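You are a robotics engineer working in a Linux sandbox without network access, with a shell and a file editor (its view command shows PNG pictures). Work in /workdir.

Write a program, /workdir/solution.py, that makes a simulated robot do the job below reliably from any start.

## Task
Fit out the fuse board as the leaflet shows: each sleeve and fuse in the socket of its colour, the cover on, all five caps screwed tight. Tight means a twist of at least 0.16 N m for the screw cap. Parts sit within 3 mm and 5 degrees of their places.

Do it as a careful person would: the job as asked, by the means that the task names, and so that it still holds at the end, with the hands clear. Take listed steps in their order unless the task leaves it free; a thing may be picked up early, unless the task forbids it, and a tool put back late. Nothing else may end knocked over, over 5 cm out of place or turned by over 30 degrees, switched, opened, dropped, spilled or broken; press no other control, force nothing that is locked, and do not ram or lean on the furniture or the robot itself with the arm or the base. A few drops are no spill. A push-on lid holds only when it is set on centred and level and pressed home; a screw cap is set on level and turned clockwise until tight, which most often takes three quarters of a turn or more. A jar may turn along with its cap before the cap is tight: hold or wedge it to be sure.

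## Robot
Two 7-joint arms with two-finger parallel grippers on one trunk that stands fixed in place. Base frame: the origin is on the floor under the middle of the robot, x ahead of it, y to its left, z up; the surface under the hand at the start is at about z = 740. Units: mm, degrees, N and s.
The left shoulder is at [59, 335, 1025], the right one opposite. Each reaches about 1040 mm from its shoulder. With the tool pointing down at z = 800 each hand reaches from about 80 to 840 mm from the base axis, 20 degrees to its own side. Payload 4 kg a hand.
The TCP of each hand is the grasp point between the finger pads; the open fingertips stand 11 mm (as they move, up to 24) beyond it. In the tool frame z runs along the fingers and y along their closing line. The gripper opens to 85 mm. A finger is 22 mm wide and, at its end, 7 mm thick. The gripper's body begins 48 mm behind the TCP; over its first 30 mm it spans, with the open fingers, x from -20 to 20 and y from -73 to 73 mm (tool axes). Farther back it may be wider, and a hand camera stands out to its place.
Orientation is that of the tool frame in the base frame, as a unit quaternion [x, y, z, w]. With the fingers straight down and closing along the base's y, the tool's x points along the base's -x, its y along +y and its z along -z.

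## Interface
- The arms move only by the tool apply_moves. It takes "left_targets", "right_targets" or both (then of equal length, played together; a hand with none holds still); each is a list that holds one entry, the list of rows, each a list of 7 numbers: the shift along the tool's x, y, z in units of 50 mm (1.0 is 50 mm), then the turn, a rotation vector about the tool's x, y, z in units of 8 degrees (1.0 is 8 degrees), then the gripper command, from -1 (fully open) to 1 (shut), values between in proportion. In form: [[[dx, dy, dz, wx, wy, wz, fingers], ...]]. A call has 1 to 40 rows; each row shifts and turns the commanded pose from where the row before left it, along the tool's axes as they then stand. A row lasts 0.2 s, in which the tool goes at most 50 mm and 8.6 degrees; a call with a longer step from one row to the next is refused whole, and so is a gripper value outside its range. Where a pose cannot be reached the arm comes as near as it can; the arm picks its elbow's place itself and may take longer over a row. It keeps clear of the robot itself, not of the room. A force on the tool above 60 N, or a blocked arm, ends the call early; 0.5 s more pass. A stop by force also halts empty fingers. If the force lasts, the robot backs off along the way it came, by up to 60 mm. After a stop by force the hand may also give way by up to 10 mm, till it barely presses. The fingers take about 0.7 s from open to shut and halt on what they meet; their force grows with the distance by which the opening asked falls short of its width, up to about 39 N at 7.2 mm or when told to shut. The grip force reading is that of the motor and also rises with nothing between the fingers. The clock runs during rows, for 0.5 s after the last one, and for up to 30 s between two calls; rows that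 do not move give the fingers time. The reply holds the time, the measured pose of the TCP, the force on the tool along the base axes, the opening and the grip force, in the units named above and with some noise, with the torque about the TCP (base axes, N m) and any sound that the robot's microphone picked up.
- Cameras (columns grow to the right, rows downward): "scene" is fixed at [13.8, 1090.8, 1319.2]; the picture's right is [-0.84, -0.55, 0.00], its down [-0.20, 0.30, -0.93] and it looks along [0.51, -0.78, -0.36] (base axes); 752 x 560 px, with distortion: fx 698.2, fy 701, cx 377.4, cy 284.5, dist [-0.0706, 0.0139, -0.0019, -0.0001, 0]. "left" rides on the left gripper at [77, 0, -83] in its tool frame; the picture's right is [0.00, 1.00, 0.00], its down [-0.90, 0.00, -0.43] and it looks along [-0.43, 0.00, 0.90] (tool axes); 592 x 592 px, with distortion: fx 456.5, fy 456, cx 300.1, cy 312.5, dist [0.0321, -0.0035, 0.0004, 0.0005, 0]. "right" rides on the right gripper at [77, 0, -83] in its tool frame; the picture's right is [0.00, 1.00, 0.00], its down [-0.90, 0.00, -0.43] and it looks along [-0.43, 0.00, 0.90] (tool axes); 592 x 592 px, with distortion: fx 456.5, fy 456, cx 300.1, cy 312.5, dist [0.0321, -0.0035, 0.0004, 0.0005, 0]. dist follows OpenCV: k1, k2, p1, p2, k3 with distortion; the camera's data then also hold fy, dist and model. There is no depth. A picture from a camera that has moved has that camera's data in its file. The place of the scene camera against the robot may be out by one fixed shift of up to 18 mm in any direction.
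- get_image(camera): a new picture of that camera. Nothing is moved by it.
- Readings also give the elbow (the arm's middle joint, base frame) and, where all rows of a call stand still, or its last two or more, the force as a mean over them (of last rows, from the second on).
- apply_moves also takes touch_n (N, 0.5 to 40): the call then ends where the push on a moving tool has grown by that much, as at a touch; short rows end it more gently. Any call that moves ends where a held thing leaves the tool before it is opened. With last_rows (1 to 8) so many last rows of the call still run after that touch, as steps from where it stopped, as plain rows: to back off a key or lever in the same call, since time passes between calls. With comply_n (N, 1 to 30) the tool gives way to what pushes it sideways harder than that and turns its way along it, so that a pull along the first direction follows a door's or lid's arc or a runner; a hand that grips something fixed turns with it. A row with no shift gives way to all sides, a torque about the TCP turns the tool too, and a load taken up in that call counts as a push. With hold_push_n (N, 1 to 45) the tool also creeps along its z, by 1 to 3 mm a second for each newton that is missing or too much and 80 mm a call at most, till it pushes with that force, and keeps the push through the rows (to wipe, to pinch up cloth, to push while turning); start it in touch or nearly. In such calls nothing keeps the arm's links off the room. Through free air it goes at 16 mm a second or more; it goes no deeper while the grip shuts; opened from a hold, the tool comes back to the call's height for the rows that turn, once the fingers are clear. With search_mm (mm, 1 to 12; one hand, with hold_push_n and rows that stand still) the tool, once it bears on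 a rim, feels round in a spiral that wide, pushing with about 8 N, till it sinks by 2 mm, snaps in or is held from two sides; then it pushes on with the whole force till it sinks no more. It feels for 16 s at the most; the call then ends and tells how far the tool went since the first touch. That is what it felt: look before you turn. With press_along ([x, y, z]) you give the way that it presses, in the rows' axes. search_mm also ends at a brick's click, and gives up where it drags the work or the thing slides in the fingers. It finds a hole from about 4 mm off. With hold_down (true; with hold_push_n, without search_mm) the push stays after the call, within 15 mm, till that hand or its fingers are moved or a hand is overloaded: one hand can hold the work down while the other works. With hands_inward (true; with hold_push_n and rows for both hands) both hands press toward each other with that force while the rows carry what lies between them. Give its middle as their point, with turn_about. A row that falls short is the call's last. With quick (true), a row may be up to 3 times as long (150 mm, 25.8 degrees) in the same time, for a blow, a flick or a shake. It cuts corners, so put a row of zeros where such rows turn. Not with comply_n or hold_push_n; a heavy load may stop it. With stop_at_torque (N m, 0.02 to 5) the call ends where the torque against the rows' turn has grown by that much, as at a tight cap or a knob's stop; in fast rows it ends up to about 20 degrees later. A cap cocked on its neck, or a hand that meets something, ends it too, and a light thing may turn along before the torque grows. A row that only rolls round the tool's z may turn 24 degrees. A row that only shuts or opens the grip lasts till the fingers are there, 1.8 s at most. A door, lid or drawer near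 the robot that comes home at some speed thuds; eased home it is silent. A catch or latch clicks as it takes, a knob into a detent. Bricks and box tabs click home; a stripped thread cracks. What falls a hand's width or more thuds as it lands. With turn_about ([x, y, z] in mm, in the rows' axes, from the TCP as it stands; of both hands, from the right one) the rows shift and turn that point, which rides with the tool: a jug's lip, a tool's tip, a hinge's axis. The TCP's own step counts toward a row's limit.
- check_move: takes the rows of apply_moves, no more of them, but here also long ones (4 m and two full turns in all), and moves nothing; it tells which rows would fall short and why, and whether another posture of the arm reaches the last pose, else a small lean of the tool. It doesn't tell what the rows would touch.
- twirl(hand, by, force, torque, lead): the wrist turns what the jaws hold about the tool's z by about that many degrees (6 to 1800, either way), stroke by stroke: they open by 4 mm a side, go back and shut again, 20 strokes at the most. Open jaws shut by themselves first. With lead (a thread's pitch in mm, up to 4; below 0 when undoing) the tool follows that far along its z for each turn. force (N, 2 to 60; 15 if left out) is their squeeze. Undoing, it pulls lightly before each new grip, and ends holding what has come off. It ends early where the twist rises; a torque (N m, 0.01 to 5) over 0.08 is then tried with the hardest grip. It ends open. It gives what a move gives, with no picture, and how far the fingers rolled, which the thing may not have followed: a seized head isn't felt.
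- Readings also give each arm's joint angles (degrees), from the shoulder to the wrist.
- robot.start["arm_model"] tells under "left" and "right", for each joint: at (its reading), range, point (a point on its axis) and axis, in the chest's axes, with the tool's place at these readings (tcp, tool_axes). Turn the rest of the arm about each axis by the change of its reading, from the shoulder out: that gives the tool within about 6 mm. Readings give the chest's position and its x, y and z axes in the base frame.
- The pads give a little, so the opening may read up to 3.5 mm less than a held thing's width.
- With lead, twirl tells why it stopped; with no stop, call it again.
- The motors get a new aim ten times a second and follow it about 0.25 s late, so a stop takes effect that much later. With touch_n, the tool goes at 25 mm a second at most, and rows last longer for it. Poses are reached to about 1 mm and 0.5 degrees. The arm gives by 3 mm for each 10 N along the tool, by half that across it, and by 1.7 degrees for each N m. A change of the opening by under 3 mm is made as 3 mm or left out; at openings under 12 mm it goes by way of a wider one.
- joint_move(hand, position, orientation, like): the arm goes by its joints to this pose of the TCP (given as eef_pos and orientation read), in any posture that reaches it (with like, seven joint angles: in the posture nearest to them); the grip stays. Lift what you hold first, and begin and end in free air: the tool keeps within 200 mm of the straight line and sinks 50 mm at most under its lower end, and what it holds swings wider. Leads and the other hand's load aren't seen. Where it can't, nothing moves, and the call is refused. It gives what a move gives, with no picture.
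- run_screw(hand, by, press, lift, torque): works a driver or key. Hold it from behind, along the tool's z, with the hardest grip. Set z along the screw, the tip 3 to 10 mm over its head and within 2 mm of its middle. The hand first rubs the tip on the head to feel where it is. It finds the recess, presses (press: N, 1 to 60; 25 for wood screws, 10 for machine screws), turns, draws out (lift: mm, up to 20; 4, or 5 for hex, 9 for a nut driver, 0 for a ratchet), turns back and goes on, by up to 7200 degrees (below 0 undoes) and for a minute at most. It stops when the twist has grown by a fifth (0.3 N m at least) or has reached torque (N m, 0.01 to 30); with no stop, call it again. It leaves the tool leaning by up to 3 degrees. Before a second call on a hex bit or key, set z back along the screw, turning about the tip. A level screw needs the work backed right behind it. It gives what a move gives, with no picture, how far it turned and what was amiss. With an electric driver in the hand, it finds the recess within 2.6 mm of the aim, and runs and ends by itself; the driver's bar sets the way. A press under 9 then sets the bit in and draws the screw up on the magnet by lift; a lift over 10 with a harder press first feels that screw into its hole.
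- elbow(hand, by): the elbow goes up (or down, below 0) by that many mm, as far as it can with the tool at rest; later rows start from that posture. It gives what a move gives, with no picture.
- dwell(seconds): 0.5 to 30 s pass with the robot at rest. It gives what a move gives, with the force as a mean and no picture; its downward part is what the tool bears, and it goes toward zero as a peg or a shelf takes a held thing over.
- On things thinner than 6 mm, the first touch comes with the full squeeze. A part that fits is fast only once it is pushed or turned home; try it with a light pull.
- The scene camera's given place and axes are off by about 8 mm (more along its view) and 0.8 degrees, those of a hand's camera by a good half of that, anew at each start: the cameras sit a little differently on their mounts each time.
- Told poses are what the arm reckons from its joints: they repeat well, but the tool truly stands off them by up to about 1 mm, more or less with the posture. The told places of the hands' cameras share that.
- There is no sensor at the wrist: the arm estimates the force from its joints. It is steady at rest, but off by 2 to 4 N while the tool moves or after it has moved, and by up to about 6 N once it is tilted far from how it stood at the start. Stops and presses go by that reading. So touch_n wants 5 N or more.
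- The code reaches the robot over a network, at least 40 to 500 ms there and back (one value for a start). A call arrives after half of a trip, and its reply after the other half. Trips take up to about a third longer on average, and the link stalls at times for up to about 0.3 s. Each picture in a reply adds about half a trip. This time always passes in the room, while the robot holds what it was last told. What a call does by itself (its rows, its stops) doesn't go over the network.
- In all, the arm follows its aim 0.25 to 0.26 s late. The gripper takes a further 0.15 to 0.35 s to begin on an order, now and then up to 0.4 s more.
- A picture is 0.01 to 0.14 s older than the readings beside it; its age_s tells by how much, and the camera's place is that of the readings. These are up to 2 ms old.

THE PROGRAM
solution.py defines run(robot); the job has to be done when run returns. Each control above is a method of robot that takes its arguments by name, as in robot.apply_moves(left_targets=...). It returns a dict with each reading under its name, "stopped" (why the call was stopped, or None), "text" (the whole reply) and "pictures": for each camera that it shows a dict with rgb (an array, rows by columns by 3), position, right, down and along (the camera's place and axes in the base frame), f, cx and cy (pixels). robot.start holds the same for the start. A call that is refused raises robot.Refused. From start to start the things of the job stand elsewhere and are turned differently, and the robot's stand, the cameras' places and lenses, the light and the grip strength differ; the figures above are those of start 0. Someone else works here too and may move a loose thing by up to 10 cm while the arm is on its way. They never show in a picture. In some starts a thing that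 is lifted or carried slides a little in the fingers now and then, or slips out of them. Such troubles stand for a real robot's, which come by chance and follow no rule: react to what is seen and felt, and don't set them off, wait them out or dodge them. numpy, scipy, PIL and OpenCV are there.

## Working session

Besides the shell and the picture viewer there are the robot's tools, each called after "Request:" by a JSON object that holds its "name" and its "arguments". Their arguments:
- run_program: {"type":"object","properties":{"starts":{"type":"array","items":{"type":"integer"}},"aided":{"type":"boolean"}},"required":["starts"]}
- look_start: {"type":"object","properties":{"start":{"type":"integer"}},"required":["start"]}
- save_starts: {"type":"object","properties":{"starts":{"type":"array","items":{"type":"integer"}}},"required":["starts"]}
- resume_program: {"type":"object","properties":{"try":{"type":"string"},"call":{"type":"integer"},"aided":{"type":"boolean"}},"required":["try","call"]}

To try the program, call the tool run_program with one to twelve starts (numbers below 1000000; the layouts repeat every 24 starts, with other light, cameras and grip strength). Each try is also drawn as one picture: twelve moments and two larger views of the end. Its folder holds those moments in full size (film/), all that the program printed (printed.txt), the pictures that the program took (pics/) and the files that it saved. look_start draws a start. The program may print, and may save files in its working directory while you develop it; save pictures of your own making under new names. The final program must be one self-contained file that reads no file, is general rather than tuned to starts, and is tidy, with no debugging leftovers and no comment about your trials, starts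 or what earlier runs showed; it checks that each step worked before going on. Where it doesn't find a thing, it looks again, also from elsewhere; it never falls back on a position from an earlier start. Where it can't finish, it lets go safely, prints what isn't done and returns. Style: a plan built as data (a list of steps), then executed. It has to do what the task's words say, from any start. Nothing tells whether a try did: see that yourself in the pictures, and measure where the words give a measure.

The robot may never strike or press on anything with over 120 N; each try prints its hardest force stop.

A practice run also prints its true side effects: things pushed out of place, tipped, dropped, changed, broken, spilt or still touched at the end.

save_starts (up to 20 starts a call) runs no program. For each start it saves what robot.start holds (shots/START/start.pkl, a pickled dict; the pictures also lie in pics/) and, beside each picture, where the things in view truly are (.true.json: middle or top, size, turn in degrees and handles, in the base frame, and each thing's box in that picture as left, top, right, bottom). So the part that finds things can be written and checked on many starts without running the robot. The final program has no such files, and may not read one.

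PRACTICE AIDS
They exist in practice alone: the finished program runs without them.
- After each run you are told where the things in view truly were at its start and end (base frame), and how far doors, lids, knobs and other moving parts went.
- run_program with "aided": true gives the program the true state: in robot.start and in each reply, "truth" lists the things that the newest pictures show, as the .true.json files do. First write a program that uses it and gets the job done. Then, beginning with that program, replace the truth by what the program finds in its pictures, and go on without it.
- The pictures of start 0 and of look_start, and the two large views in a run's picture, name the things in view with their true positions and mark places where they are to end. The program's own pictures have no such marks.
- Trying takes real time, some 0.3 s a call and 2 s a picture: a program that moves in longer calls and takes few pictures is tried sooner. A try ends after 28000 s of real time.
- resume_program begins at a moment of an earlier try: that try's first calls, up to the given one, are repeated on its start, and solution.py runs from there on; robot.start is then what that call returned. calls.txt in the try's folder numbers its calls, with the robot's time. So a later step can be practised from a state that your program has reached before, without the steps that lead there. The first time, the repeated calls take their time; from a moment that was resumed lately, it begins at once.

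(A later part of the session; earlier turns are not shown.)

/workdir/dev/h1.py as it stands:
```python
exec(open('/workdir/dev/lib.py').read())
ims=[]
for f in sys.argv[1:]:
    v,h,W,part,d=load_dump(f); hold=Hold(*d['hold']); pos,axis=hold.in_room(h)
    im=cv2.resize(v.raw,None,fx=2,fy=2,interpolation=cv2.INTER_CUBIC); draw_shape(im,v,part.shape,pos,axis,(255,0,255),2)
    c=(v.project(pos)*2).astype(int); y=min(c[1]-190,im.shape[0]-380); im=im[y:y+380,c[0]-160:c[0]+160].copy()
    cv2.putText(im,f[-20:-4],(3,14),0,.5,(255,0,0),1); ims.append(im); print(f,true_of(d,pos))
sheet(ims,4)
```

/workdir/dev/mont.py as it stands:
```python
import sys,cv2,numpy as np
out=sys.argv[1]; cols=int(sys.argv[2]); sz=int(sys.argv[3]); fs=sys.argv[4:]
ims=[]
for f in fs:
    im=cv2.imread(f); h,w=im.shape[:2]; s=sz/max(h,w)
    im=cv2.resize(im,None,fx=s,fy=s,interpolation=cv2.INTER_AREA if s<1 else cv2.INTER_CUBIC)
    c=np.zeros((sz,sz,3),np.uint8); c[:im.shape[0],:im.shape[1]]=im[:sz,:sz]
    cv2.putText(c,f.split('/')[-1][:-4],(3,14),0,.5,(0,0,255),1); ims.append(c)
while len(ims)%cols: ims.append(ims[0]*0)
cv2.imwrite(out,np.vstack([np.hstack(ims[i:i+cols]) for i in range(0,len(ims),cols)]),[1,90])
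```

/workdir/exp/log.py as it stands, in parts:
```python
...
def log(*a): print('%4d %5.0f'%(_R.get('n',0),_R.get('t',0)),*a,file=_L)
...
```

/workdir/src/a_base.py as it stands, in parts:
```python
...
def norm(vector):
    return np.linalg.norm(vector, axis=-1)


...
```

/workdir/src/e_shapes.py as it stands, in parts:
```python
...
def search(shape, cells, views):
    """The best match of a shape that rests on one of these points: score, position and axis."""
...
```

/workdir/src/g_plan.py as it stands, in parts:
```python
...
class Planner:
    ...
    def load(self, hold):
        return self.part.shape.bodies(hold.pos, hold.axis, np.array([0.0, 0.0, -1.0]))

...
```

Request:
{"name": "run_program", "arguments": {"starts": [1,2,7,3,5,6], "aided": true}}

```text
start 1: the program ran to its end; ended at 1323 s after 419 calls; force stops 0; side effects: none; picture: runs/023_start1/film.png
truly, at the start (base frame, mm): fuse cover middle [690.0, 50.0, 752.0], turned -90.0 degrees; green gauge sleeve middle [547.0, 597.0, 749.0], turned 26.0 degrees; six amp fuse middle [766.0, 355.0, 765.0], turned -60.0 degrees; red gauge sleeve middle [559.0, 454.0, 749.0], turned -174.0 degrees; ten amp fuse middle [635.0, 344.0, 765.0], turned -142.0 degrees; grey gauge sleeve middle [607.0, 293.0, 749.0], turned 36.0 degrees; sixteen amp fuse middle [733.0, 601.0, 765.0], turned -161.0 degrees; blue gauge sleeve middle [460.0, 384.0, 749.0], turned 78.0 degrees; twenty amp fuse middle [444.0, 299.0, 765.0], turned -38.0 degrees; yellow gauge sleeve middle [636.0, 460.0, 749.0], turned 73.0 degrees; twenty-five amp fuse middle [503.0, 399.0, 765.0], turned -125.0 degrees; screw cap middle [628.0, -180.0, 757.0], turned 150.0 degrees; screw cap middle [824.0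, -162.0, 757.0], turned 129.0 degrees; screw cap middle [421.0, -198.0, 757.0], turned -146.0 degrees; screw cap middle [485.0, -203.0, 757.0], turned -49.0 degrees; screw cap middle [785.0, -14.0, 757.0], turned 28.0 degrees
truly, at the end (base frame, mm): fuse cover middle [598.0, 71.0, 762.0], turned -90.0 degrees; six amp fuse middle [598.0, 190.0, 786.0], turned -60.0 degrees; ten amp fuse middle [598.0, 131.0, 786.0], turned -142.0 degrees; sixteen amp fuse middle [599.0, 71.0, 786.0], turned -161.0 degrees; twenty amp fuse middle [598.0, 10.0, 786.0], turned -113.0 degrees; yellow gauge sleeve middle [598.0, -50.0, 766.0], turned 71.0 degrees; twenty-five amp fuse middle [598.0, -50.0, 786.0], turned 144.0 degrees; screw cap middle [598.0, 70.0, 792.0], turned 17.0 degrees; screw cap middle [598.0, 130.0, 792.0], turned 106.0 degrees; screw cap middle [598.0, 10.0, 792.0], turned -43.0 degrees; screw cap middle [598.0, -50.0, 792.0], turned 2.0 degrees; screw cap middle [598.0, 190.0, 792.0], turned 74.0 degrees; fuse holder middle [710.0, 385.0, 751.0], turned -90.0 degrees
The fuse board is fitted out.

start 2: the program ran to its end; ended at 1450 s after 499 calls; force stops 0; side effects: none; picture: runs/023_start2/film.png
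truly, at the start (base frame, mm): fuse cover middle [387.0, -154.0, 752.0], turned 97.0 degrees; green gauge sleeve middle [656.0, 327.0, 749.0], turned 24.0 degrees; six amp fuse middle [604.0, 341.0, 765.0], turned 91.0 degrees; red gauge sleeve middle [787.0, 23.0, 749.0], turned -5.0 degrees; ten amp fuse middle [633.0, 180.0, 765.0], turned 3.0 degrees; grey gauge sleeve middle [553.0, 251.0, 749.0], turned -20.0 degrees; sixteen amp fuse middle [708.0, -136.0, 765.0], turned 50.0 degrees; blue gauge sleeve middle [569.0, 142.0, 749.0], turned 136.0 degrees; twenty amp fuse middle [808.0, 177.0, 765.0], turned -175.0 degrees; yellow gauge sleeve middle [590.0, 451.0, 749.0], turned -132.0 degrees; twenty-five amp fuse middle [794.0, 338.0, 750.0], turned 88.0 degrees; screw cap middle [763.0, -252.0, 757.0], turned 26.0 degrees; screw cap middle [725.0, -443.0, 757.0], turned -41.0 degrees; screw cap middle [783.0, -339.0, 757.0], turned 141.0 degrees; screw cap middle [514.0, -333.0, 757.0], turned -44.0 degrees; screw cap middle [733.0, -76.0, 757.0], turned -72.0 degrees
truly, at the end (base frame, mm): fuse cover middle [598.0, -80.0, 762.0], turned 90.0 degrees; sixteen amp fuse middle [599.0, -80.0, 786.0], turned 50.0 degrees; twenty amp fuse middle [598.0, -140.0, 786.0], turned -175.0 degrees; yellow gauge sleeve middle [598.0, -199.0, 766.0], turned -138.0 degrees; screw cap middle [598.0, -20.0, 792.0], turned -12.0 degrees; screw cap middle [598.0, -200.0, 792.0], turned -13.0 degrees; screw cap middle [598.0, -140.0, 792.0], turned 106.0 degrees; screw cap middle [598.0, -80.0, 792.0], turned -1.0 degrees; screw cap middle [598.0, 40.0, 792.0], turned 17.0 degrees
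The fuse board is fitted out.

start 7: the program ran to its end; ended at 1401 s after 473 calls; force stops 0; side effects: none; picture: runs/023_start7/film.png
truly, at the start (base frame, mm): fuse cover middle [776.0, 93.0, 752.0], turned 83.0 degrees; green gauge sleeve middle [499.0, 148.0, 749.0], turned -100.0 degrees; six amp fuse middle [410.0, 341.0, 765.0], turned 122.0 degrees; red gauge sleeve middle [824.0, 393.0, 749.0], turned 167.0 degrees; ten amp fuse middle [474.0, 354.0, 765.0], turned 116.0 degrees; grey gauge sleeve middle [781.0, 515.0, 749.0], turned -164.0 degrees; sixteen amp fuse middle [624.0, 368.0, 765.0], turned 62.0 degrees; blue gauge sleeve middle [556.0, 512.0, 749.0], turned -153.0 degrees; twenty amp fuse middle [608.0, 465.0, 765.0], turned 4.0 degrees; yellow gauge sleeve middle [508.0, 470.0, 749.0], turned -161.0 degrees; twenty-five amp fuse middle [680.0, 107.0, 765.0], turned -70.0 degrees; screw cap middle [458.0, -44.0, 757.0], turned 14.0 degrees; screw cap middle [469.0, 58.0, 757.0], turned -165.0 degrees; screw cap middle [476.0, -154.0, 757.0], turned -87.0 degrees; screw cap middle [593.0, -158.0, 757.0], turned 126.0 degrees; screw cap middle [697.0, -130.0, 757.0], turned -46.0 degrees
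truly, at the end (base frame, mm): fuse cover middle [599.0, 120.0, 762.0], turned 90.0 degrees; ten amp fuse middle [598.0, 180.0, 786.0], turned 116.0 degrees; sixteen amp fuse middle [597.0, 120.0, 786.0], turned 62.0 degrees; twenty amp fuse middle [598.0, 60.0, 786.0], turned 5.0 degrees; yellow gauge sleeve middle [598.0, 0.0, 766.0], turned -146.0 degrees; screw cap middle [598.0, 60.0, 792.0], turned -103.0 degrees; screw cap middle [598.0, 240.0, 792.0], turned -59.0 degrees; screw cap middle [598.0, 120.0, 792.0], turned 25.0 degrees; screw cap middle [598.0, 0.0, 792.0], turned 47.0 degrees; screw cap middle [598.0, 180.0, 792.0], turned -9.0 degrees; fuse holder middle [710.0, 435.0, 751.0], turned -90.0 degrees
Trying again: the left arm did not get there: stopped in row 5 (left hand): the held thing left the tool; the commanded pose is now the measured one.
The fuse board is fitted out.

start 3: the program ran to its end; ended at 1513 s after 507 calls; force stops 0; side effects: none; picture: runs/023_start3/film.png
truly, at the start (base frame, mm): fuse cover middle [707.0, -92.0, 752.0], turned -91.0 degrees; green gauge sleeve middle [777.0, 158.0, 749.0], turned -48.0 degrees; six amp fuse middle [463.0, 129.0, 765.0], turned -124.0 degrees; red gauge sleeve middle [430.0, -37.0, 749.0], turned 132.0 degrees; ten amp fuse middle [382.0, 75.0, 765.0], turned -114.0 degrees; grey gauge sleeve middle [846.0, 279.0, 749.0], turned 116.0 degrees; sixteen amp fuse middle [512.0, 378.0, 765.0], turned -165.0 degrees; blue gauge sleeve middle [408.0, 254.0, 749.0], turned 147.0 degrees; twenty amp fuse middle [832.0, 230.0, 765.0], turned 90.0 degrees; yellow gauge sleeve middle [704.0, 456.0, 749.0], turned 157.0 degrees; twenty-five amp fuse middle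 [603.0, 168.0, 765.0], turned 32.0 degrees; screw cap middle [862.0, -488.0, 757.0], turned -105.0 degrees; screw cap middle [607.0, -355.0, 757.0], turned -151.0 degrees; screw cap middle [839.0, -415.0, 757.0], turned -51.0 degrees; screw cap middle [431.0, -222.0, 757.0], turned 97.0 degrees; screw cap middle [697.0, -511.0, 757.0], turned -149.0 degrees
truly, at the end (base frame, mm): fuse cover middle [598.0, -80.0, 762.0], turned -90.0 degrees; six amp fuse middle [598.0, 40.0, 786.0], turned -124.0 degrees; ten amp fuse middle [599.0, -20.0, 786.0], turned -130.0 degrees; sixteen amp fuse middle [598.0, -80.0, 786.0], turned 105.0 degrees; blue gauge sleeve middle [598.0, -139.0, 766.0], turned 144.0 degrees; yellow gauge sleeve middle [597.0, -199.0, 766.0], turned 152.0 degrees; twenty-five amp fuse middle [597.0, -200.0, 786.0], turned 32.0 degrees; screw cap middle [598.0, -140.0, 792.0], turned -39.0 degrees; screw cap middle [598.0, -20.0, 792.0], turned 0.0 degrees; screw cap middle [598.0, -80.0, 792.0], turned -15.0 degrees; screw cap middle [598.0, 40.0, 792.0], turned -102.0 degrees; screw cap middle [598.0, -200.0, 792.0], turned 61.0 degrees
The fuse board is fitted out.

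start 5: the program ran to its end; ended at 1267 s after 384 calls; force stops 0; side effects: none; picture: runs/023_start5/film.png
truly, at the start (base frame, mm): fuse cover middle [700.0, -100.0, 752.0], turned -86.0 degrees; green gauge sleeve middle [635.0, 174.0, 749.0], turned 149.0 degrees; six amp fuse middle [582.0, 189.0, 765.0], turned 70.0 degrees; red gauge sleeve middle [820.0, 243.0, 749.0], turned -87.0 degrees; ten amp fuse middle [650.0, 363.0, 765.0], turned 98.0 degrees; grey gauge sleeve middle [418.0, -26.0, 749.0], turned -72.0 degrees; sixteen amp fuse middle [776.0, 64.0, 765.0], turned 72.0 degrees; blue gauge sleeve middle [445.0, 160.0, 749.0], turned -168.0 degrees; twenty amp fuse middle [767.0, -200.0, 765.0], turned 44.0 degrees; yellow gauge sleeve middle [485.0, 229.0, 749.0], turned -21.0 degrees; twenty-five amp fuse middle [491.0, 181.0, 765.0], turned 85.0 degrees; screw cap middle [597.0, -356.0, 757.0], turned -65.0 degrees; screw cap middle [483.0, -228.0, 757.0], turned 82.0 degrees; screw cap middle [450.0, -311.0, 757.0], turned -31.0 degrees; screw cap middle [436.0, -116.0, 757.0], turned 39.0 degrees; screw cap middle [567.0, -448.0, 757.0], turned 0.0 degrees
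truly, at the end (base frame, mm): fuse cover middle [598.0, -80.0, 762.0], turned -90.0 degrees; six amp fuse middle [597.0, 40.0, 786.0], turned 70.0 degrees; red gauge sleeve middle [598.0, -20.0, 766.0], turned -58.0 degrees; grey gauge sleeve middle [598.0, -80.0, 766.0], turned -72.0 degrees; sixteen amp fuse middle [598.0, -80.0, 786.0], turned 72.0 degrees; blue gauge sleeve middle [597.0, -140.0, 766.0], turned -169.0 degrees; twenty amp fuse middle [597.0, -140.0, 786.0], turned 44.0 degrees; yellow gauge sleeve middle [597.0, -200.0, 766.0], turned -23.0 degrees; twenty-five amp fuse middle [597.0, -201.0, 786.0], turned 84.0 degrees; screw cap middle [598.0, -140.0, 792.0], turned 1.0 degrees; screw cap middle [598.0, -20.0, 792.0], turned 45.0 degrees; screw cap middle [598.0, -80.0, 792.0], turned 60.0 degrees; screw cap middle [598.0, 40.0, 792.0], turned -104.0 degrees; screw cap middle [598.0, -200.0, 792.0], turned 60.0 degrees
The fuse board is fitted out.

start 6: the program ran to its end; ended at 1690 s after 627 calls; force stops 0; side effects: none; picture: runs/023_start6/film.png
truly, at the start (base frame, mm): fuse cover middle [710.0, 22.0, 752.0], turned -91.0 degrees; green gauge sleeve middle [926.0, 284.0, 749.0], turned 77.0 degrees; six amp fuse middle [455.0, 132.0, 765.0], turned -129.0 degrees; red gauge sleeve middle [637.0, 437.0, 749.0], turned 28.0 degrees; ten amp fuse middle [766.0, 253.0, 765.0], turned 113.0 degrees; grey gauge sleeve middle [774.0, 4.0, 749.0], turned 159.0 degrees; sixteen amp fuse middle [549.0, 295.0, 765.0], turned -100.0 degrees; blue gauge sleeve middle [599.0, 301.0, 749.0], turned -66.0 degrees; twenty amp fuse middle [627.0, 371.0, 765.0], turned -131.0 degrees; yellow gauge sleeve middle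 [769.0, 354.0, 749.0], turned 101.0 degrees; twenty-five amp fuse middle [645.0, 263.0, 765.0], turned 40.0 degrees; screw cap middle [442.0, -164.0, 757.0], turned 59.0 degrees; screw cap middle [701.0, -191.0, 757.0], turned 137.0 degrees; screw cap middle [574.0, -422.0, 757.0], turned 1.0 degrees; screw cap middle [479.0, -239.0, 757.0], turned 101.0 degrees; screw cap middle [601.0, -271.0, 757.0], turned -138.0 degrees
truly, at the end (base frame, mm): fuse cover middle [599.0, 20.0, 762.0], turned -90.0 degrees; screw cap middle [598.0, 140.0, 792.0], turned -15.0 degrees; screw cap middle [598.0, 80.0, 792.0], turned 106.0 degrees; screw cap middle [598.0, -100.0, 801.0], turned -116.0 degrees; screw cap middle [598.0, 20.0, 792.0], turned 46.0 degrees; screw cap middle [598.0, -40.0, 792.0], turned 4.0 degrees; fuse holder middle [710.0, 335.0, 751.0], turned -90.0 degrees
Trying again: the right arm did not get there: stopped in row 4 (right hand): the held thing left the tool; the commanded pose is now the measured one.
Trying again: the cap is nowhere to be seen.
Trying again: the cap is nowhere to be seen.
Trying again: the cap is nowhere to be seen.
Trying again: the cap is nowhere to be seen.
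Trying again: the cap is nowhere to be seen.
Trying again: the cap is nowhere to be seen.
Stopped: the cap is nowhere to be seen.
Not done: seat yellow cap, tighten yellow cap.
```

```bash
cd /workdir; cat > dev/an.py <<'E'
import sys,glob,re,numpy as np,collections
H=collections.defaultdict(list); O=collections.defaultdict(list)
for f in sorted(glob.glob('runs/%s_start*/log.txt'%sys.argv[1])):
    L=open(f).read().split('\n'); kind=None; last=''; shown=None; n=0; st=0; tight=False; rolls=[]; sv=0
    out=[]
    for l in L:
        m=re.search(r'take (\w*) (\w+)',l)
        if m: kind=m[2]; last=l; n+=1; tight=False
        bad=any(k in l for k in ('STOP','SLID','FAILED','>>>','LOST','MOVED','SOUND','SEARCH','found','Traceback')) and 'fitted out' not in l
        if 'OFF' in l:
            v=np.array(re.search(r'\[(.*?)\]',l)[1].split(),float); bad=np.linalg.norm(v)>8
        if 'STAGE' in l: st+=1
        if 'survey' in l: sv+=1; bad='[]' not in l
        if 'twirl' in l: tight=True; rolls.append(re.search(r'rolled: (-?\d+)',l)[1]+('' if 'torque' in l else '!') if 'rolled' in l else l)
        m=re.search(r'height (\S+)',l)
        if m:
            if m[1]=='None' or abs(float(m[1]))>2.5: bad=True
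            else: H[kind+'T'*tight].append(float(m[1]))
        m=re.search(r'lower ok.*off \[(.*?)\]',l)
        if m and 'STAGE' not in l: O[kind].append(np.array(m[1].split(),float))
        m=re.search(r'(take|held).*err \[(.*?)\]',l)
        if m and np.linalg.norm(np.array(m[2].split(),float))>2.2: bad=True
        if bad:
            if shown is not last and last!=l and last: out.append('   ('+last[:110]+')')
            shown=last; out.append(l[:int(sys.argv[2]) if len(sys.argv)>2 else 150])
    print('==',f[5:-8],'takes',n,'stages',st,'surveys',sv,'rolls',' '.join(rolls),'|',L[-2][:50],'DONE' if 'fitted out' in L[-3] else 'NOT DONE')
    print(*out[:int(sys.argv[3]) if len(sys.argv)>3 else 16],sep='\n',end='\n' if out else '')
np.set_printoptions(precision=1,suppress=True)
print('heights',{k:'%.1f..%.1f'%(min(v),max(v)) for k,v in H.items()})
print('lower off',{k:'%s..%s'%(np.min(v,0),np.max(v,0)) for k,v in O.items()})
E
python dev/an.py 023
```

```text
== 023_start1 takes 17 stages 1 surveys 2 rolls 878 872 860 866 870 |  419  1323 cpu 59 real 582 mem 282 DONE
   ( 136   309 take  cover l [690.1  50.7 752. ] yaw 270 tilt 12 open 67 w 53.8 hold [29.9 -0.  22.6] lag [ 0.3 -0)
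 143   336   SEARCH ["left joints allow a turn about the tool's z of: [150.0, -290.0]", 'the left tool went since the first touch: [-1.2, -2.0, -0.9]'
   ( 188   432 take grey fuse l [732.9 601.6 765. ] yaw 15 tilt 25 open 34 w 20.7 hold [-4.5  0.  24. ] lag [ 0.3 )
 198   453   height 2.6 err [ 0.3 -0.4  0. ] tilt 0
   ( 239   545 take  cap l [785.1 -14.3 757. ] yaw 343 tilt 37 open 63 w 50.3 hold [ 0.3 -0.   9.9] lag [0.3 0.3 0)
 250   571   LOST  cap [430.   0. 757.]
 277   619   found  cap [430.4 -11.1 757. ] [1. 0. 0.]
== 023_start2 takes 22 stages 6 surveys 1 rolls 860 861 870 872 910! 1 |  499  1450 cpu 67 real 629 mem 289 DONE
   ( 177   394 take  cover r [ 388.1 -153.7  752. ] yaw 97 tilt 0 open 67 w 53.9 hold [ 0.4  0.  15.7] lag [0.1 0.)
 187   410   height -3.9 err [ 0.7 -0.2  0.2] tilt 0
   ( 213   466 take red fuse l [633.2 179.1 765. ] yaw 0 tilt 12 open 34 w 20.9 hold [-2.4  0.  24.2] lag [-0.3 -0)
 223   485   height 3.0 err [-0.2 -0.2  0. ] tilt 0
   ( 250   546 take blue fuse l [809.1 176.1 765. ] yaw 345 tilt 25 open 34 w 20.9 hold [-4.3  0.  24.8] lag [ 0.4)
 260   565   height 2.7 err [ 0.6 -0.2  0. ] tilt 0
   ( 268   581 take yellow fuse l [794.1 338.  750.5] yaw -2 tilt 25 open 34 w 20.3 hold [-9.5 -0.  17.7] lag [0.4)
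 271   586   held SLID d [-2.2  0.   4.1] ang 3.7  was err [-0.2 -0.7  0. ] tilt 90
 273   589   held  d [0. 0. 0.] ang 0.0 same was err [ 0.4 -0.4 -3.9] tilt 86
   ( 286   612 take yellow fuse l [430.6  -0.6 750.5] yaw -0 tilt -12 open 34 w 20.3 hold [-10.4  -0.   19.4] lag )
 297   637   height 3.5 err [-0.5 -1.2  0. ] tilt 0
== 023_start3 takes 21 stages 5 surveys 2 rolls 860 862 872 872 882 |  507  1513 cpu 77 real 660 mem 291 DONE
   ( 195   446 take  cover r [706.5 -91.2 752. ] yaw 89 tilt 12 open 67 w 54.1 hold [ 0.3 -0.  16.2] lag [-0.2  0.)
 205   463   height -2.9 err [-0.7  0.5  0.2] tilt 0
   ( 252   573 take grey fuse l [511.6 378.3 765. ] yaw 45 tilt 12 open 34 w 20.7 hold [-2.3  0.  24.9] lag [ 0.4 )
 262   594   height 3.3 err [-0.7  0.5  0. ] tilt 0
   ( 269   611 take blue fuse l [830.8 230.1 765. ] yaw 345 tilt 25 open 34 w 20.7 hold [-4.3 -0.  23.2] lag [0.1 )
 271   615   held SLID d [-2.4  0.   2.3] ang 1.9  was err [-1.1  0.4 -0. ] tilt 0
 273   617   held  d [0. 0. 0.] ang 0.0 same was err [-2.2  0.7 -3.2] tilt 2
 278   630   STOP apply_moves stopped in row 3 (left hand): it sank and bears again, or is held from two sides; the commanded pose is now the measured
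 278   630   SEARCH ["left joints allow a turn about the tool's z of: [250.0, -180.0]", 'the left tool went since the first touch: [-3.0, 2.5, -14.3]'
 282   639   height 3.3 err [-0.7 -1.5  0. ] tilt 0
   ( 292   666 take yellow fuse r [601.4 168.5 765. ] yaw 45 tilt 25 open 34 w 20.4 hold [-4.6  0.  23.6] lag [ 0.)
 302   686   height 3.2 err [ 1.4 -0.5  0. ] tilt 0
   ( 365   978 take  cap r [ 839.  -413.9  757. ] yaw -6 tilt 37 open 47 w 34.3 hold [-5.9  0.   7.1] lag [ 0.1 -0)
 367   984   held SLID d [-0.3  0.   2.5] ang 5.0  was err [ 0.1 -0.7 -0.7] tilt 89
 369   986   held  d [0. 0. 0.] ang 0.0 same was err [ 1.1 -0.9 -3.4] tilt 93
 379  1010   LOST  cap [430.   0. 757.]
== 023_start5 takes 17 stages 1 surveys 1 rolls 860 860 872 882 871 |  384  1267 cpu 62 real 558 mem 282 DONE
   ( 153   369 take  cover r [ 700.8 -100.   752. ] yaw 94 tilt 12 open 67 w 54.0 hold [-0.6 -0.  15.7] lag [-0.1 )
 163   387   height -3.0 err [0.4 0.4 0.2] tilt 0
   ( 171   411 take green fuse l [582.7 190.  765. ] yaw 0 tilt 12 open 34 w 20.7 hold [-2.4 -0.  24.7] lag [-0.1 )
 181   430   height 2.7 err [1.3 0.4 0. ] tilt 0
   ( 205   489 take grey fuse l [776.   65.1 765. ] yaw 345 tilt 25 open 34 w 20.7 hold [-4.7  0.  24.3] lag [-0. )
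 215   509   height 2.8 err [0.4 0.4 0. ] tilt 0
== 023_start6 takes 19 stages 3 surveys 7 rolls 880 872 871 730! 193 |  627  1690 cpu 94 real 793 mem 287 NOT DONE
   ( 200   444 take red fuse l [766.1 253.4 765. ] yaw 0 tilt 25 open 34 w 20.7 hold [-4.4 -0.  24.1] lag [0.1 0. )
 210   463   height 3.3 err [0.2 0.7 0. ] tilt 0
   ( 217   482 take grey fuse l [550.  294.9 765. ] yaw 0 tilt 12 open 34 w 20.7 hold [-1.7 -0.  24.8] lag [0.5 0.)
 227   500   height 3.1 err [0.3 0.7 0. ] tilt 0
   ( 251   557 take yellow fuse l [645.  263.4 765. ] yaw 0 tilt 12 open 34 w 20.7 hold [-2.1 -0.  24.7] lag [0.1 )
 261   576   height 4.2 err [-0.3  0.7  0. ] tilt 0
 264   586   MOVED  cap [ 574.6 -423.2  757. ] [ 577.9 -433.9  757. ]
 264   586   MOVED  cap [ 601.5 -271.6  757. ] [ 603.6 -275.3  757. ]
 269   596 take  cap r [ 442.8 -166.6  757. ] yaw 104 tilt -35 open 47 w 34.3 hold [-6.4 -0.  16.4] lag [-0.2  0.3  0.2] err [ 0.8 -2.6  0. ] tilt 90
 271   602   held SLID d [ 6.7  0.  -1.7] ang 1.6  was err [ 0.5 -0.4 -2.3] tilt 0
 273   604   held  d [0. 0. 0.] ang 0.0 same was err [3.5 0.1 4.4] tilt 2
 278   618   STOP apply_moves stopped in row 3 (right hand): it sank and bears again, or is held from two sides; the commanded pose is now the measure
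 278   618   SEARCH ["right joints allow a turn about the tool's z of: [150.0, -310.0]", 'the right tool went since the first touch: [1.4, 0.3, -0.9]'
 278   618   lower FAILED yaw 0 tilt 57 at [585.5 139.7 812.8] off [2.4 0.2 0.4] touch 
 280   620   held  d [0. 0. 0.] ang 0.0 same was err [ 1.5 -0.8  6.2] tilt 1
 285   636   STOP apply_moves stopped in row 3 (right hand): it sank and bears again, or is held from two sides; the commanded pose is now the measure
== 023_start7 takes 20 stages 3 surveys 1 rolls 740! 151 910! 1 872 900! 2 900! 1 |  473  1401 cpu 69 real 608 mem 292 DONE
   ( 100   223 take grey sleeve l [780.7 515.2 749.5] yaw 15 tilt 25 open 34 w 20.8 hold [-2.5 -0.  27.4] lag [ 0.)
 102   229   held SLID d [-2.6  0.  -0.5] ang 2.1  was err [ 2.2  0.5 -1.5] tilt 3
 104   231   held  d [0. 0. 0.] ang 0.0 same was err [ 0.  -1.1 -2. ] tilt 0
   ( 313   732 take  cap l [458.2 -43.7 757. ] yaw 239 tilt 50 open 47 w 34.3 hold [ 5.5 -0.  18.5] lag [ 0.1 -0.5)
 314   733   STOP apply_moves stopped in row 5 (left hand): the held thing left the tool; the commanded pose is now the measured one
 314   733 >>> Trying again: the left arm did not get there: stopped in row 5 (left hand): the held thing left the tool; the commanded pose is now the
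   ( 340   784 take  cap r [429.    2.9 757. ] yaw 1 tilt -12 open 47 w 33.3 hold [-7.8  0.  13.8] lag [ 0.1 -0.3 )
 375   956   found  cap [401.6 -44.6 757. ] [0.8 0.6 0. ]
   ( 380   966 take  cap r [ 475.9 -153.1  757. ] yaw -42 tilt -35 open 47 w 34.3 hold [-6.3  0.  16.4] lag [ 0.3 )
 382   971   held  d [0. 0. 0.] ang 0.0 same was err [ 3.  -0.  -1.2] tilt 2
heights {'sleeve': '-1.8..1.6', 'cover': '-0.9..0.0', 'fuse': '0.2..2.5', 'cap': '-0.1..2.5', 'capT': '0.0..2.2'}
lower off {'sleeve': '[-0.8 -0.7 -2.3]..[ 1.1  0.6 -0.7]', 'cover': '[-0.5 -1.6 -3.3]..[ 0.6  0.3 -2. ]', 'fuse': '[-2.  -0.9 -5.9]..[ 0.8  1.9 -2.5]', 'cap': '[-1.1 -1.  -6.2]..[ 1.4  1.9 -0.4]'}
```

```bash
cd /workdir; cut -c1-200 runs/023_start6/log.txt | awk '$1>=264 && $1<=500' | grep -v "OFF" | cut -c1-175 | head -60; echo; sed -n '/^ 313/,/^ 340/p' runs/023_start7/log.txt | cut -c1-170; ls runs/023_start6/film
```

```text
 264   586   MOVED  cap [ 574.6 -423.2  757. ] [ 577.9 -433.9  757. ]
 264   586   MOVED  cap [ 601.5 -271.6  757. ] [ 603.6 -275.3  757. ]
 269   596 take  cap r [ 442.8 -166.6  757. ] yaw 104 tilt -35 open 47 w 34.3 hold [-6.4 -0.  16.4] lag [-0.2  0.3  0.2] err [ 0.8 -2.6  0. ] tilt 90
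 271   602   held SLID d [ 6.7  0.  -1.7] ang 1.6  was err [ 0.5 -0.4 -2.3] tilt 0
 273   604   held  d [0. 0. 0.] ang 0.0 same was err [3.5 0.1 4.4] tilt 2
 278   618   STOP apply_moves stopped in row 3 (right hand): it sank and bears again, or is held from two sides; the commanded pose is now the measured one
 278   618   SEARCH ["right joints allow a turn about the tool's z of: [150.0, -310.0]", 'the right tool went since the first touch: [1.4, 0.3, -0.9]', 'stopped in row 3 (righ
 278   618   lower FAILED yaw 0 tilt 57 at [585.5 139.7 812.8] off [2.4 0.2 0.4] touch 
 280   620   held  d [0. 0. 0.] ang 0.0 same was err [ 1.5 -0.8  6.2] tilt 1
 285   636   STOP apply_moves stopped in row 3 (right hand): it sank and bears again, or is held from two sides; the commanded pose is now the measured one
 285   636   SEARCH ["right joints allow a turn about the tool's z of: [160.0, -310.0]", 'the right tool went since the first touch: [0.5, -0.1, -0.2]', 'stopped in row 3 (rig
 285   636   lower FAILED yaw 0 tilt 57 at [585.5 139.7 812.8] off [1.7 0.2 2.2] touch 
 287   642   held SLID d [-4.9  0.   7.4] ang 1.5  was err [-0.8 -0.5 12.1] tilt 2
 289   644   held  d [0. 0. 0.] ang 0.0 same was err [ 2.3 -1.1  4.4] tilt 0
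 293   652   lower FAILED yaw 345 tilt 55 at [414.9   4.  783.4] off [-0.2 -0.7  2.1] touch STAGE [0. 0. 1.]
 304   681 take  cap l [426.9   0.1 765. ] yaw 0 tilt 0 open 47 w 33.2 hold [ 0.8 -0.  20.6] lag [ 0.7  0.3 -0.4] err [-0.1 -0.9  0. ] tilt 0
 306   684   held  d [0. 0. 0.] ang 0.0 same was err [0.8 0.3 1.6] tilt 0
 310   692   lower ok yaw 0 tilt -0 at [597.3 139.7 825.6] off [-0.2  0.6 -1.6] touch 
 314   699   height 2.5 err [ 0.  -0.3  0. ] tilt 0
 319   783   twirl ['fingers rolled: 880.0', 'strokes: 7', 'stopped: the twist at the wrist rose to the torque asked for'] [598.6, 139.8, 816.2]
 323   794   height 1.4 err [ 0.  -0.3  0. ] tilt 0
 331   812 take  cap r [ 703.8 -191.1  757. ] yaw 3 tilt 50 open 47 w 34.3 hold [ 5.1  0.  18.3] lag [ 0. -0.  0.] err [ 2.8 -0.1  0. ] tilt 90
 333   819   held SLID d [-3.6 -0.   2.2] ang 3.0  was err [-0.2 -0.2 -2.5] tilt 1
 336   830   held  d [0. 0. 0.] ang 0.0 same was err [-0.7  4.1 -2.5] tilt 3
 340   838   lower ok yaw 285 tilt -37 at [601.   69.  822.3] off [-0.   1.9 -5.2]  
 344   844   height 1.3 err [-0.8  1.7  0. ] tilt 0
 350   932   twirl ['fingers rolled: 872.0', 'strokes: 7', 'stopped: the twist at the wrist rose to the torque asked for'] [598.5, 79.3, 817.0]
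 354   942   height 1.3 err [ 0.2 -0.3  0. ] tilt 0
 356   948   MOVED  cap [ 577.9 -433.9  757. ] [ 601.5 -270.9  757. ]
 356   948   MOVED  cap [ 603.6 -275.3  757. ] [ 575.3 -424.7  757. ]
 361   958 take  cap l [ 480.1 -240.4  757. ] yaw 327 tilt 50 open 47 w 34.3 hold [ 5.1  0.  17.6] lag [-0.7 -0.   0.4] err [ 1.1 -1.4  0. ] tilt 90
 363   965   held  d [0. 0. 0.] ang 0.0 same was err [ 0.3  0.6 -2.2] tilt 1
 367   973   lower ok yaw 225 tilt -40 at [593.1  14.5 821.8] off [-0.1  1.3 -5.1]  
 371   984   height 1.7 err [ 0.3 -0.3  0. ] tilt 0
 376  1068   twirl ['fingers rolled: 871.0', 'strokes: 7', 'stopped: the twist at the wrist rose to the torque asked for'] [598.1, 19.8, 817.9]
 380  1078   height 1.4 err [ 0.3 -0.3  0. ] tilt 0
 388  1096 take  cap r [ 600.7 -270.2  757. ] yaw -93 tilt -25 open 47 w 34.3 hold [-7.7  0.  15.4] lag [-0.6  0.3  0.3] err [-0.3  0.8  0. ] tilt 90
 390  1102   held SLID d [6.2 0.  0.4] ang 0.0  was err [-0.1 -0.7 -1. ] tilt 0
 392  1104   held  d [0. 0. 0.] ang 0.0 same was err [ 2.8 -0.2  4.2] tilt 0
 397  1129   SEARCH ["right joints allow a turn about the tool's z of: [240.0, -130.0]", 'the right tool went since the first touch: [0.0, 0.5, -0.5]']
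 397  1129   lower FAILED yaw 0 tilt 65 at [584.8 -40.3 812.9] off [1.1 0.5 0.2]  
 400  1132   held SLID d [-2.5  0.   1.3] ang 0.2  was err [ 2.3 -0.5  7. ] tilt 0
 402  1135   held  d [0. 0. 0.] ang 0.0 same was err [ 2.3 -0.5  4. ] tilt 0
 407  1160   SEARCH ["right joints allow a turn about the tool's z of: [240.0, -130.0]", 'the right tool went since the first touch: [0.3, 0.0, -0.6]']
 407  1160   lower ok yaw 0 tilt 66 at [584.7 -40.3 815.7] off [ 1.4 -0.  -0.4]  
 412  1170   height 0.7 err [ 0.5 -0.3  0. ] tilt 0
 417  1241   twirl ['fingers rolled: 730.0', 'strokes: 5'] [598.5, -39.6, 818.9]
 423  1267   height 1.5 err [ 0.5 -0.3 -2. ] tilt 0
 428  1304   twirl ['fingers rolled: 193.0', 'strokes: 4', 'stopped: the twist at the wrist rose to the torque asked for'] [597.4, -39.9, 816.6]
 432  1311   height 0.0 err [ 0.5 -0.3  0. ] tilt 0
 439  1326 take  cap r [ 572.7 -423.8  757. ] yaw 46 tilt -25 open 47 w 34.3 hold [-7.9  0.  14.7] lag [-0.  -0.3  1.1] err [-1.3 -1.8  0. ] tilt 90
 441  1331   held SLID d [ 6.1 -0.  -0.2] ang 0.2  was err [ 0.1 -0.  -1.3] tilt 0
 443  1333   held  d [0. 0. 0.] ang 0.0 same was err [1.8 2.  3.5] tilt 0
 448  1345   STOP apply_moves stopped in row 3 (right hand): it sank and bears again, or is held from two sides; the commanded pose is now the measured one
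 448  1345   SEARCH ["right joints allow a turn about the tool's z of: [360.0, -180.0]", 'the right tool went since the first touch: [0.0, 0.0, 0.0]', 'stopped in row 3 (right
 448  1345   lower FAILED yaw 60 tilt 65 at [ 592.4 -111.1  812.7] off [-0.   1.4  0.5] touch 
 450  1347   held SLID d [-4.7  0.   4.1] ang 0.6  was err [ 0.5  0.7 10.8] tilt 1
 452  1349   held  d [0. 0. 0.] ang 0.0 same was err [1.1 2.5 4.1] tilt 0
 457  1363   STOP apply_moves stopped in row 3 (right hand): it sank and bears again, or is held from two sides; the commanded pose is now the measured one
 457  1363   SEARCH ["right joints allow a turn about the tool's z of: [360.0, -180.0]", 'the right tool went since the first touch: [0.0, -0.1, -0.1]', 'stopped in row 3 (rig

 313   732 take  cap l [458.2 -43.7 757. ] yaw 239 tilt 50 open 47 w 34.3 hold [ 5.5 -0.  18.5] lag [ 0.1 -0.5  0.2] err [0.2 0.3 0. ] tilt 90
 314   733   STOP apply_moves stopped in row 5 (left hand): the held thing left the tool; the commanded pose is now the measured one
 314   733 >>> Trying again: the left arm did not get there: stopped in row 5 (left hand): the held thing left the tool; the commanded pose is now the measured one.
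 316   736 let_go
 324   755 take  cap r [ 697.6 -130.4  757. ] yaw -1 tilt 12 open 47 w 34.3 hold [-7.7 -0.  10.7] lag [ 0.2  0.4 -0.2] err [ 0.6 -0.4  0. ] tilt 90
 326   758   held  d [0. 0. 0.] ang 0.0 same was err [ 0.6  0.  -0. ] tilt 90
 330   767   lower ok yaw -0 tilt 12 at [435.2  -0.  771.1] off [-0.1  0.  -1.8]  STAGE [1. 0. 0.]
 340   784 take  cap r [429.    2.9 757. ] yaw 1 tilt -12 open 47 w 33.3 hold [-7.8  0.  13.8] lag [ 0.1 -0.3  0. ] err [ 0.  -1.1  0. ] tilt 90
00_0s.png
01_40s.png
02_83s.png
03_159s.png
04_229s.png
05_330s.png
06_452s.png
07_624s.png
08_932s.png
09_1241s.png
10_1451s.png
11_1690s.png
```

```bash
cd /workdir; export OMP_NUM_THREADS=1 OPENBLAS_NUM_THREADS=1; python dev/h1.py runs/023_start6/held0271.pkl runs/023_start6/held0390.pkl runs/023_start6/held0333.pkl runs/023_start6/held0306.pkl runs/023_start7/held0102.pkl runs/023_start3/held0271.pkl runs/023_start3/held0367.pkl runs/023_start2/held0271.pkl | cut -c1-200; python - <<'E'
import pickle,glob,numpy as np
np.set_printoptions(precision=2,suppress=True)
for s in (1,2,3,5,6,7):
    d=pickle.load(open(sorted(glob.glob(f'/workdir/runs/023_start{s}/state*'))[0],'rb'))
    print(s,[ (h['mount'],h['bias']) for h in d['hands']],np.array(d['board']))
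E
```

```text
runs/023_start6/held0271.pkl {'name': 'screw cap', 'centre': [597.0, 140.0, 851.0], 'size': [34.0, 34.0, 50.0], 'yaw': 180.0, 'tilt': 0, 'foot_top_z': [826.0, 876.0]}
runs/023_start6/held0390.pkl {'name': 'screw cap', 'centre': [598.0, -40.0, 847.0], 'size': [34.0, 34.0, 50.0], 'yaw': -179.0, 'tilt': 0, 'foot_top_z': [822.0, 873.0]}
runs/023_start6/held0333.pkl {'name': 'screw cap', 'centre': [597.0, 80.0, 832.0], 'size': [34.0, 34.0, 50.0], 'yaw': 151.0, 'tilt': 1, 'foot_top_z': [807.0, 858.0]}
runs/023_start6/held0306.pkl {'name': 'screw cap', 'centre': [597.0, 140.0, 844.0], 'size': [34.0, 34.0, 50.0], 'yaw': 166.0, 'tilt': 0, 'foot_top_z': [819.0, 869.0]}
runs/023_start7/held0102.pkl {'name': 'grey gauge sleeve', 'centre': [388.0, -1.0, 818.0], 'size': [22.0, 21.0, 19.0], 'yaw': -165.0, 'tilt': 3, 'foot_top_z': [808.0, 828.0]}
runs/023_start3/held0271.pkl {'name': 'twenty amp fuse', 'centre': [599.0, -140.0, 832.0], 'size': [21.0, 21.0, 50.0], 'yaw': 90.0, 'tilt': 0, 'foot_top_z': [807.0, 857.0]}
runs/023_start3/held0367.pkl {'name': 'screw cap', 'centre': [429.0, 1.0, 824.0], 'size': [34.0, 34.0, 50.0], 'yaw': -104.0, 'tilt': 89, 'foot_top_z': [805.0, 844.0]}
runs/023_start2/held0271.pkl {'name': 'twenty-five amp fuse', 'centre': [430.0, 0.0, 816.0], 'size': [21.0, 21.0, 50.0], 'yaw': 89.0, 'tilt': 90, 'foot_top_z': [803.0, 828.0]}
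1 [(array([ 1.4 , -0.65, -4.89, -0.19, -0.02, -0.13]), array([-0.23, -0.32,  0.  ])), (array([-1.06, -1.4 ,  1.99, -0.14,  0.11, -0.24]), array([0.23, 0.32, 0.  ]))] [598.33  70.58   0.09]
2 [(array([ 0.63,  3.73, -2.94,  0.12, -0.2 ,  0.28]), array([-0.13, -0.42,  0.  ])), (array([-1.23,  0.39, -7.26, -0.23,  0.44, -0.41]), array([0.13, 0.43, 0.  ]))] [598.72 -80.21  -0.08]
3 [(array([ 0.89,  2.92,  1.96, -0.12, -0.15, -0.31]), array([-0.38,  0.35,  0.  ])), (array([-3.12, -2.3 ,  4.9 ,  0.24,  0.2 ,  0.27]), array([ 0.38, -0.35,  0.  ]))] [597.28 -79.46   0.07]
5 [(array([-2.5 ,  0.53, -5.9 , -0.18,  0.08, -0.46]), array([-0.57, -0.04,  0.  ])), (array([ 4.  , -2.18,  5.64, -0.66, -0.24, -0.04]), array([0.57, 0.04, 0.  ]))] [598.35 -79.62   0.02]
6 [(array([ 0.11,  0.35, -2.34, -0.51,  0.22, -0.21]), array([-0.33,  0.42,  0.  ])), (array([  2.54, -10.39, -11.33,  -0.21,   0.27,  -0.71]), array([ 0.33, -0.42,  0.  ]))] [598.35  19.7    0.16]
7 [(array([ 5.34, -0.62,  3.01, -0.23,  0.06,  0.14]), array([-0.48, -0.4 ,  0.  ])), (array([ 1.81, -0.45,  5.61,  0.16,  0.09, -0.39]), array([0.48, 0.4 , 0.  ]))] [598.4  120.08   0.08]
```

View /workdir/view/m.jpg

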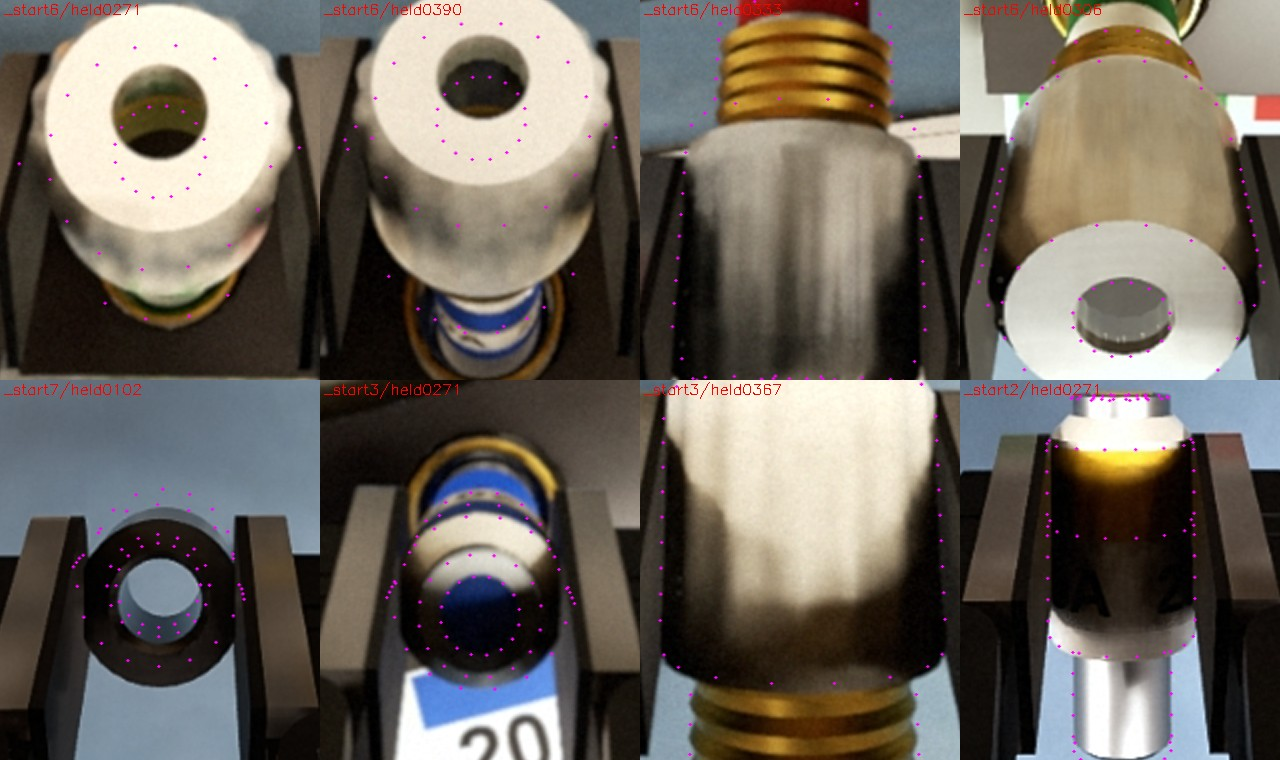

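```bash
cd /workdir; python - <<'E'
import pickle,glob,numpy as np
np.set_printoptions(precision=2,suppress=True,linewidth=200)
for s in range(24):
    b,e=pickle.load(open(f'data/cal{s}.pkl','rb')); print(s,e[0][0],e[1][0],e[0][1][:2],np.array(b))
E
ls runs/023_start6/pics | grep right.png | tr '\n' ' '; python dev/mont.py view/m.jpg 3 420 $(ls runs/023_start6/pics/*right.png | sed -n 5,10p)
```

```text
0 [-6.35 -1.14  3.72  0.33 -0.37 -0.03] [-3.66  1.28  5.31 -0.15 -0.17 -0.53] [0.17 0.09] [648.86 -29.66  -0.07]
1 [ 1.6  -0.35 -4.75 -0.15 -0.07 -0.08] [-1.09 -1.29  2.04 -0.15  0.09 -0.19] [-0.27 -0.3 ] [598.33  70.65   0.05]
2 [ 0.36  3.89 -2.87  0.15 -0.18  0.33] [-1.18  0.3  -7.48 -0.25  0.41 -0.35] [-0.2  -0.35] [598.67 -80.11  -0.13]
3 [ 0.81  2.72  1.74 -0.18 -0.13 -0.34] [-3.08 -2.46  4.83  0.21  0.18  0.24] [-0.44  0.61] [597.3  -79.53   0.1 ]
4 [-0.47 -3.28 -0.37 -0.38 -0.2  -0.03] [-4.72  0.74 -5.03  0.28  0.01 -0.21] [-0.1   0.21] [597.8   19.66  -0.01]
5 [-2.27  0.69 -5.82 -0.16  0.05 -0.49] [ 3.83 -1.59  5.38 -0.59 -0.19 -0.03] [-0.64 -0.17] [598.3  -79.57   0.04]
6 [-0.15  0.44 -2.12 -0.46  0.27 -0.04] [  2.43 -10.49 -11.39  -0.2    0.28  -0.64] [-0.17  0.31] [598.5   19.53   0.06]
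7 [ 5.34 -0.74  2.95 -0.23  0.07  0.19] [ 2.   -0.84  5.67  0.09  0.01 -0.34] [-0.5  -0.23] [598.46 120.02   0.04]
8 [ 2.6   1.81 -2.32 -0.46 -0.42  0.02] [ 1.3  -3.8  -0.84 -0.58 -0.4  -0.12] [-0.06 -0.03] [648.28  70.27   0.03]
9 [-0.15  2.03  8.6   0.13 -0.   -0.59] [ 5.03  3.96  5.02 -0.22  0.15 -0.27] [ 0.25 -0.64] [598.3  120.45   0.07]
10 [ 5.31 -7.71 -2.33  0.05 -0.55 -0.61] [-2.2  -0.65 -3.1  -0.12  0.26  0.42] [-0.06 -0.04] [648.98 -79.72   0.06]
11 [-2.54  5.    9.75  0.45  0.48  0.42] [5.72 4.63 3.1  0.09 0.36 0.41] [-0.09  0.6 ] [597.74  19.54   0.01]
12 [ 4.25  3.1  -4.93 -0.03 -0.15 -0.26] [ 0.23  1.36 -0.13  0.01 -0.43 -0.25] [-0.16  0.65] [597.73 -79.33   0.09]
13 [-1.92 -2.74 -0.33 -0.14 -0.33 -0.29] [-3.3  -1.4  -0.37 -0.01 -0.05  0.07] [0.25 0.14] [648.04 -30.29  -0.01]
14 [ 0.43 -2.12 -5.6  -0.39 -0.31 -0.13] [-3.62  5.45 -3.03  0.46 -0.15  0.06] [-0.71  0.11] [598.9   69.31   0.05]
15 [ 0.21 -1.15  6.8   0.39 -0.2  -0.1 ] [-2.9  -0.89 -3.43  0.33  0.1   0.1 ] [0.11 0.51] [598.06 120.4    0.  ]
16 [ 1.25 -2.58  2.31 -0.68 -0.03  0.06] [-4.96 -2.67 -3.27 -0.19 -0.   -0.75] [-0.04  0.89] [597.31 119.49  -0.1 ]
17 [ 4.21 -0.92 16.2  -0.53 -0.03  0.17] [-1.4   3.42 -6.11 -0.27  0.05  0.03] [0.08 0.7 ] [598.57  21.06   0.09]
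18 [-1.06 -3.94 -1.58 -0.03  0.32  0.1 ] [ -0.41  -0.5  -10.75   0.28  -0.67  -0.43] [0.4  0.17] [598.28 120.01  -0.03]
19 [ 0.43 -0.53  3.61 -0.53  0.17  0.15] [ 1.73 -3.87 -5.06  0.08  0.13 -0.15] [ 0.14 -0.64] [598.54  70.59   0.02]
20 [-4.62  2.17 -0.8   0.11 -0.08  0.23] [-1.11 -2.61 -1.76 -0.07 -0.25 -0.3 ] [ 0.33 -0.26] [597.94 -80.25   0.01]
21 [-1.69  0.61 11.59  0.41 -0.22 -0.05] [-0.18 -3.83 -3.33  0.13 -0.01  0.26] [-0.44  0.27] [598.27  20.91   0.14]
22 [-0.53 -1.84  0.85 -0.25  0.02  0.27] [ 0.45  4.28 -2.3  -0.38  0.13 -0.12] [-0.57 -0.09] [648.59 119.92   0.01]
23 [-0.45  0.85 -4.01  0.13 -0.27 -0.59] [ -2.3   -6.12 -10.07  -0.08  -0.46   0.2 ] [-0.28  0.26] [597.64  19.61  -0.02]
000_right.png 024_right.png 026_right.png 029_right.png 031_right.png 033_right.png 036_right.png 052_right.png 054_right.png 057_right.png 306_right.png 314_right.png 316_right.png 323_right.png 331_right.png 333_right.png 373_right.png 380_right.png 384_right.png 392_right.png 434_right.png 441_right.png 443_right.png 452_right.png 454_right.png 464_right.png 476_right.png 486_right.png 488_right.png 495_right.png 497_right.png 504_right.png 506_right.png 531_right.png 533_right.png 535_right.png 537_right.png 539_right.png 541_right.png 558_right.png 560_right.png 563_right.png 565_right.png 567_right.png 569_right.png 587_right.png 589_right.png 591_right.png 593_right.png 595_right.png 597_right.png 616_right.png 618_right.png 620_right.png 622_right.png 624_right.png 626_right.png 645_right.png 647_right.png 649_right.png 651_right.png 653_right.png 655_right.png 673_right.png 675_right.png 677_right.png 679_right.png 681_right.png 683_right.png 
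```

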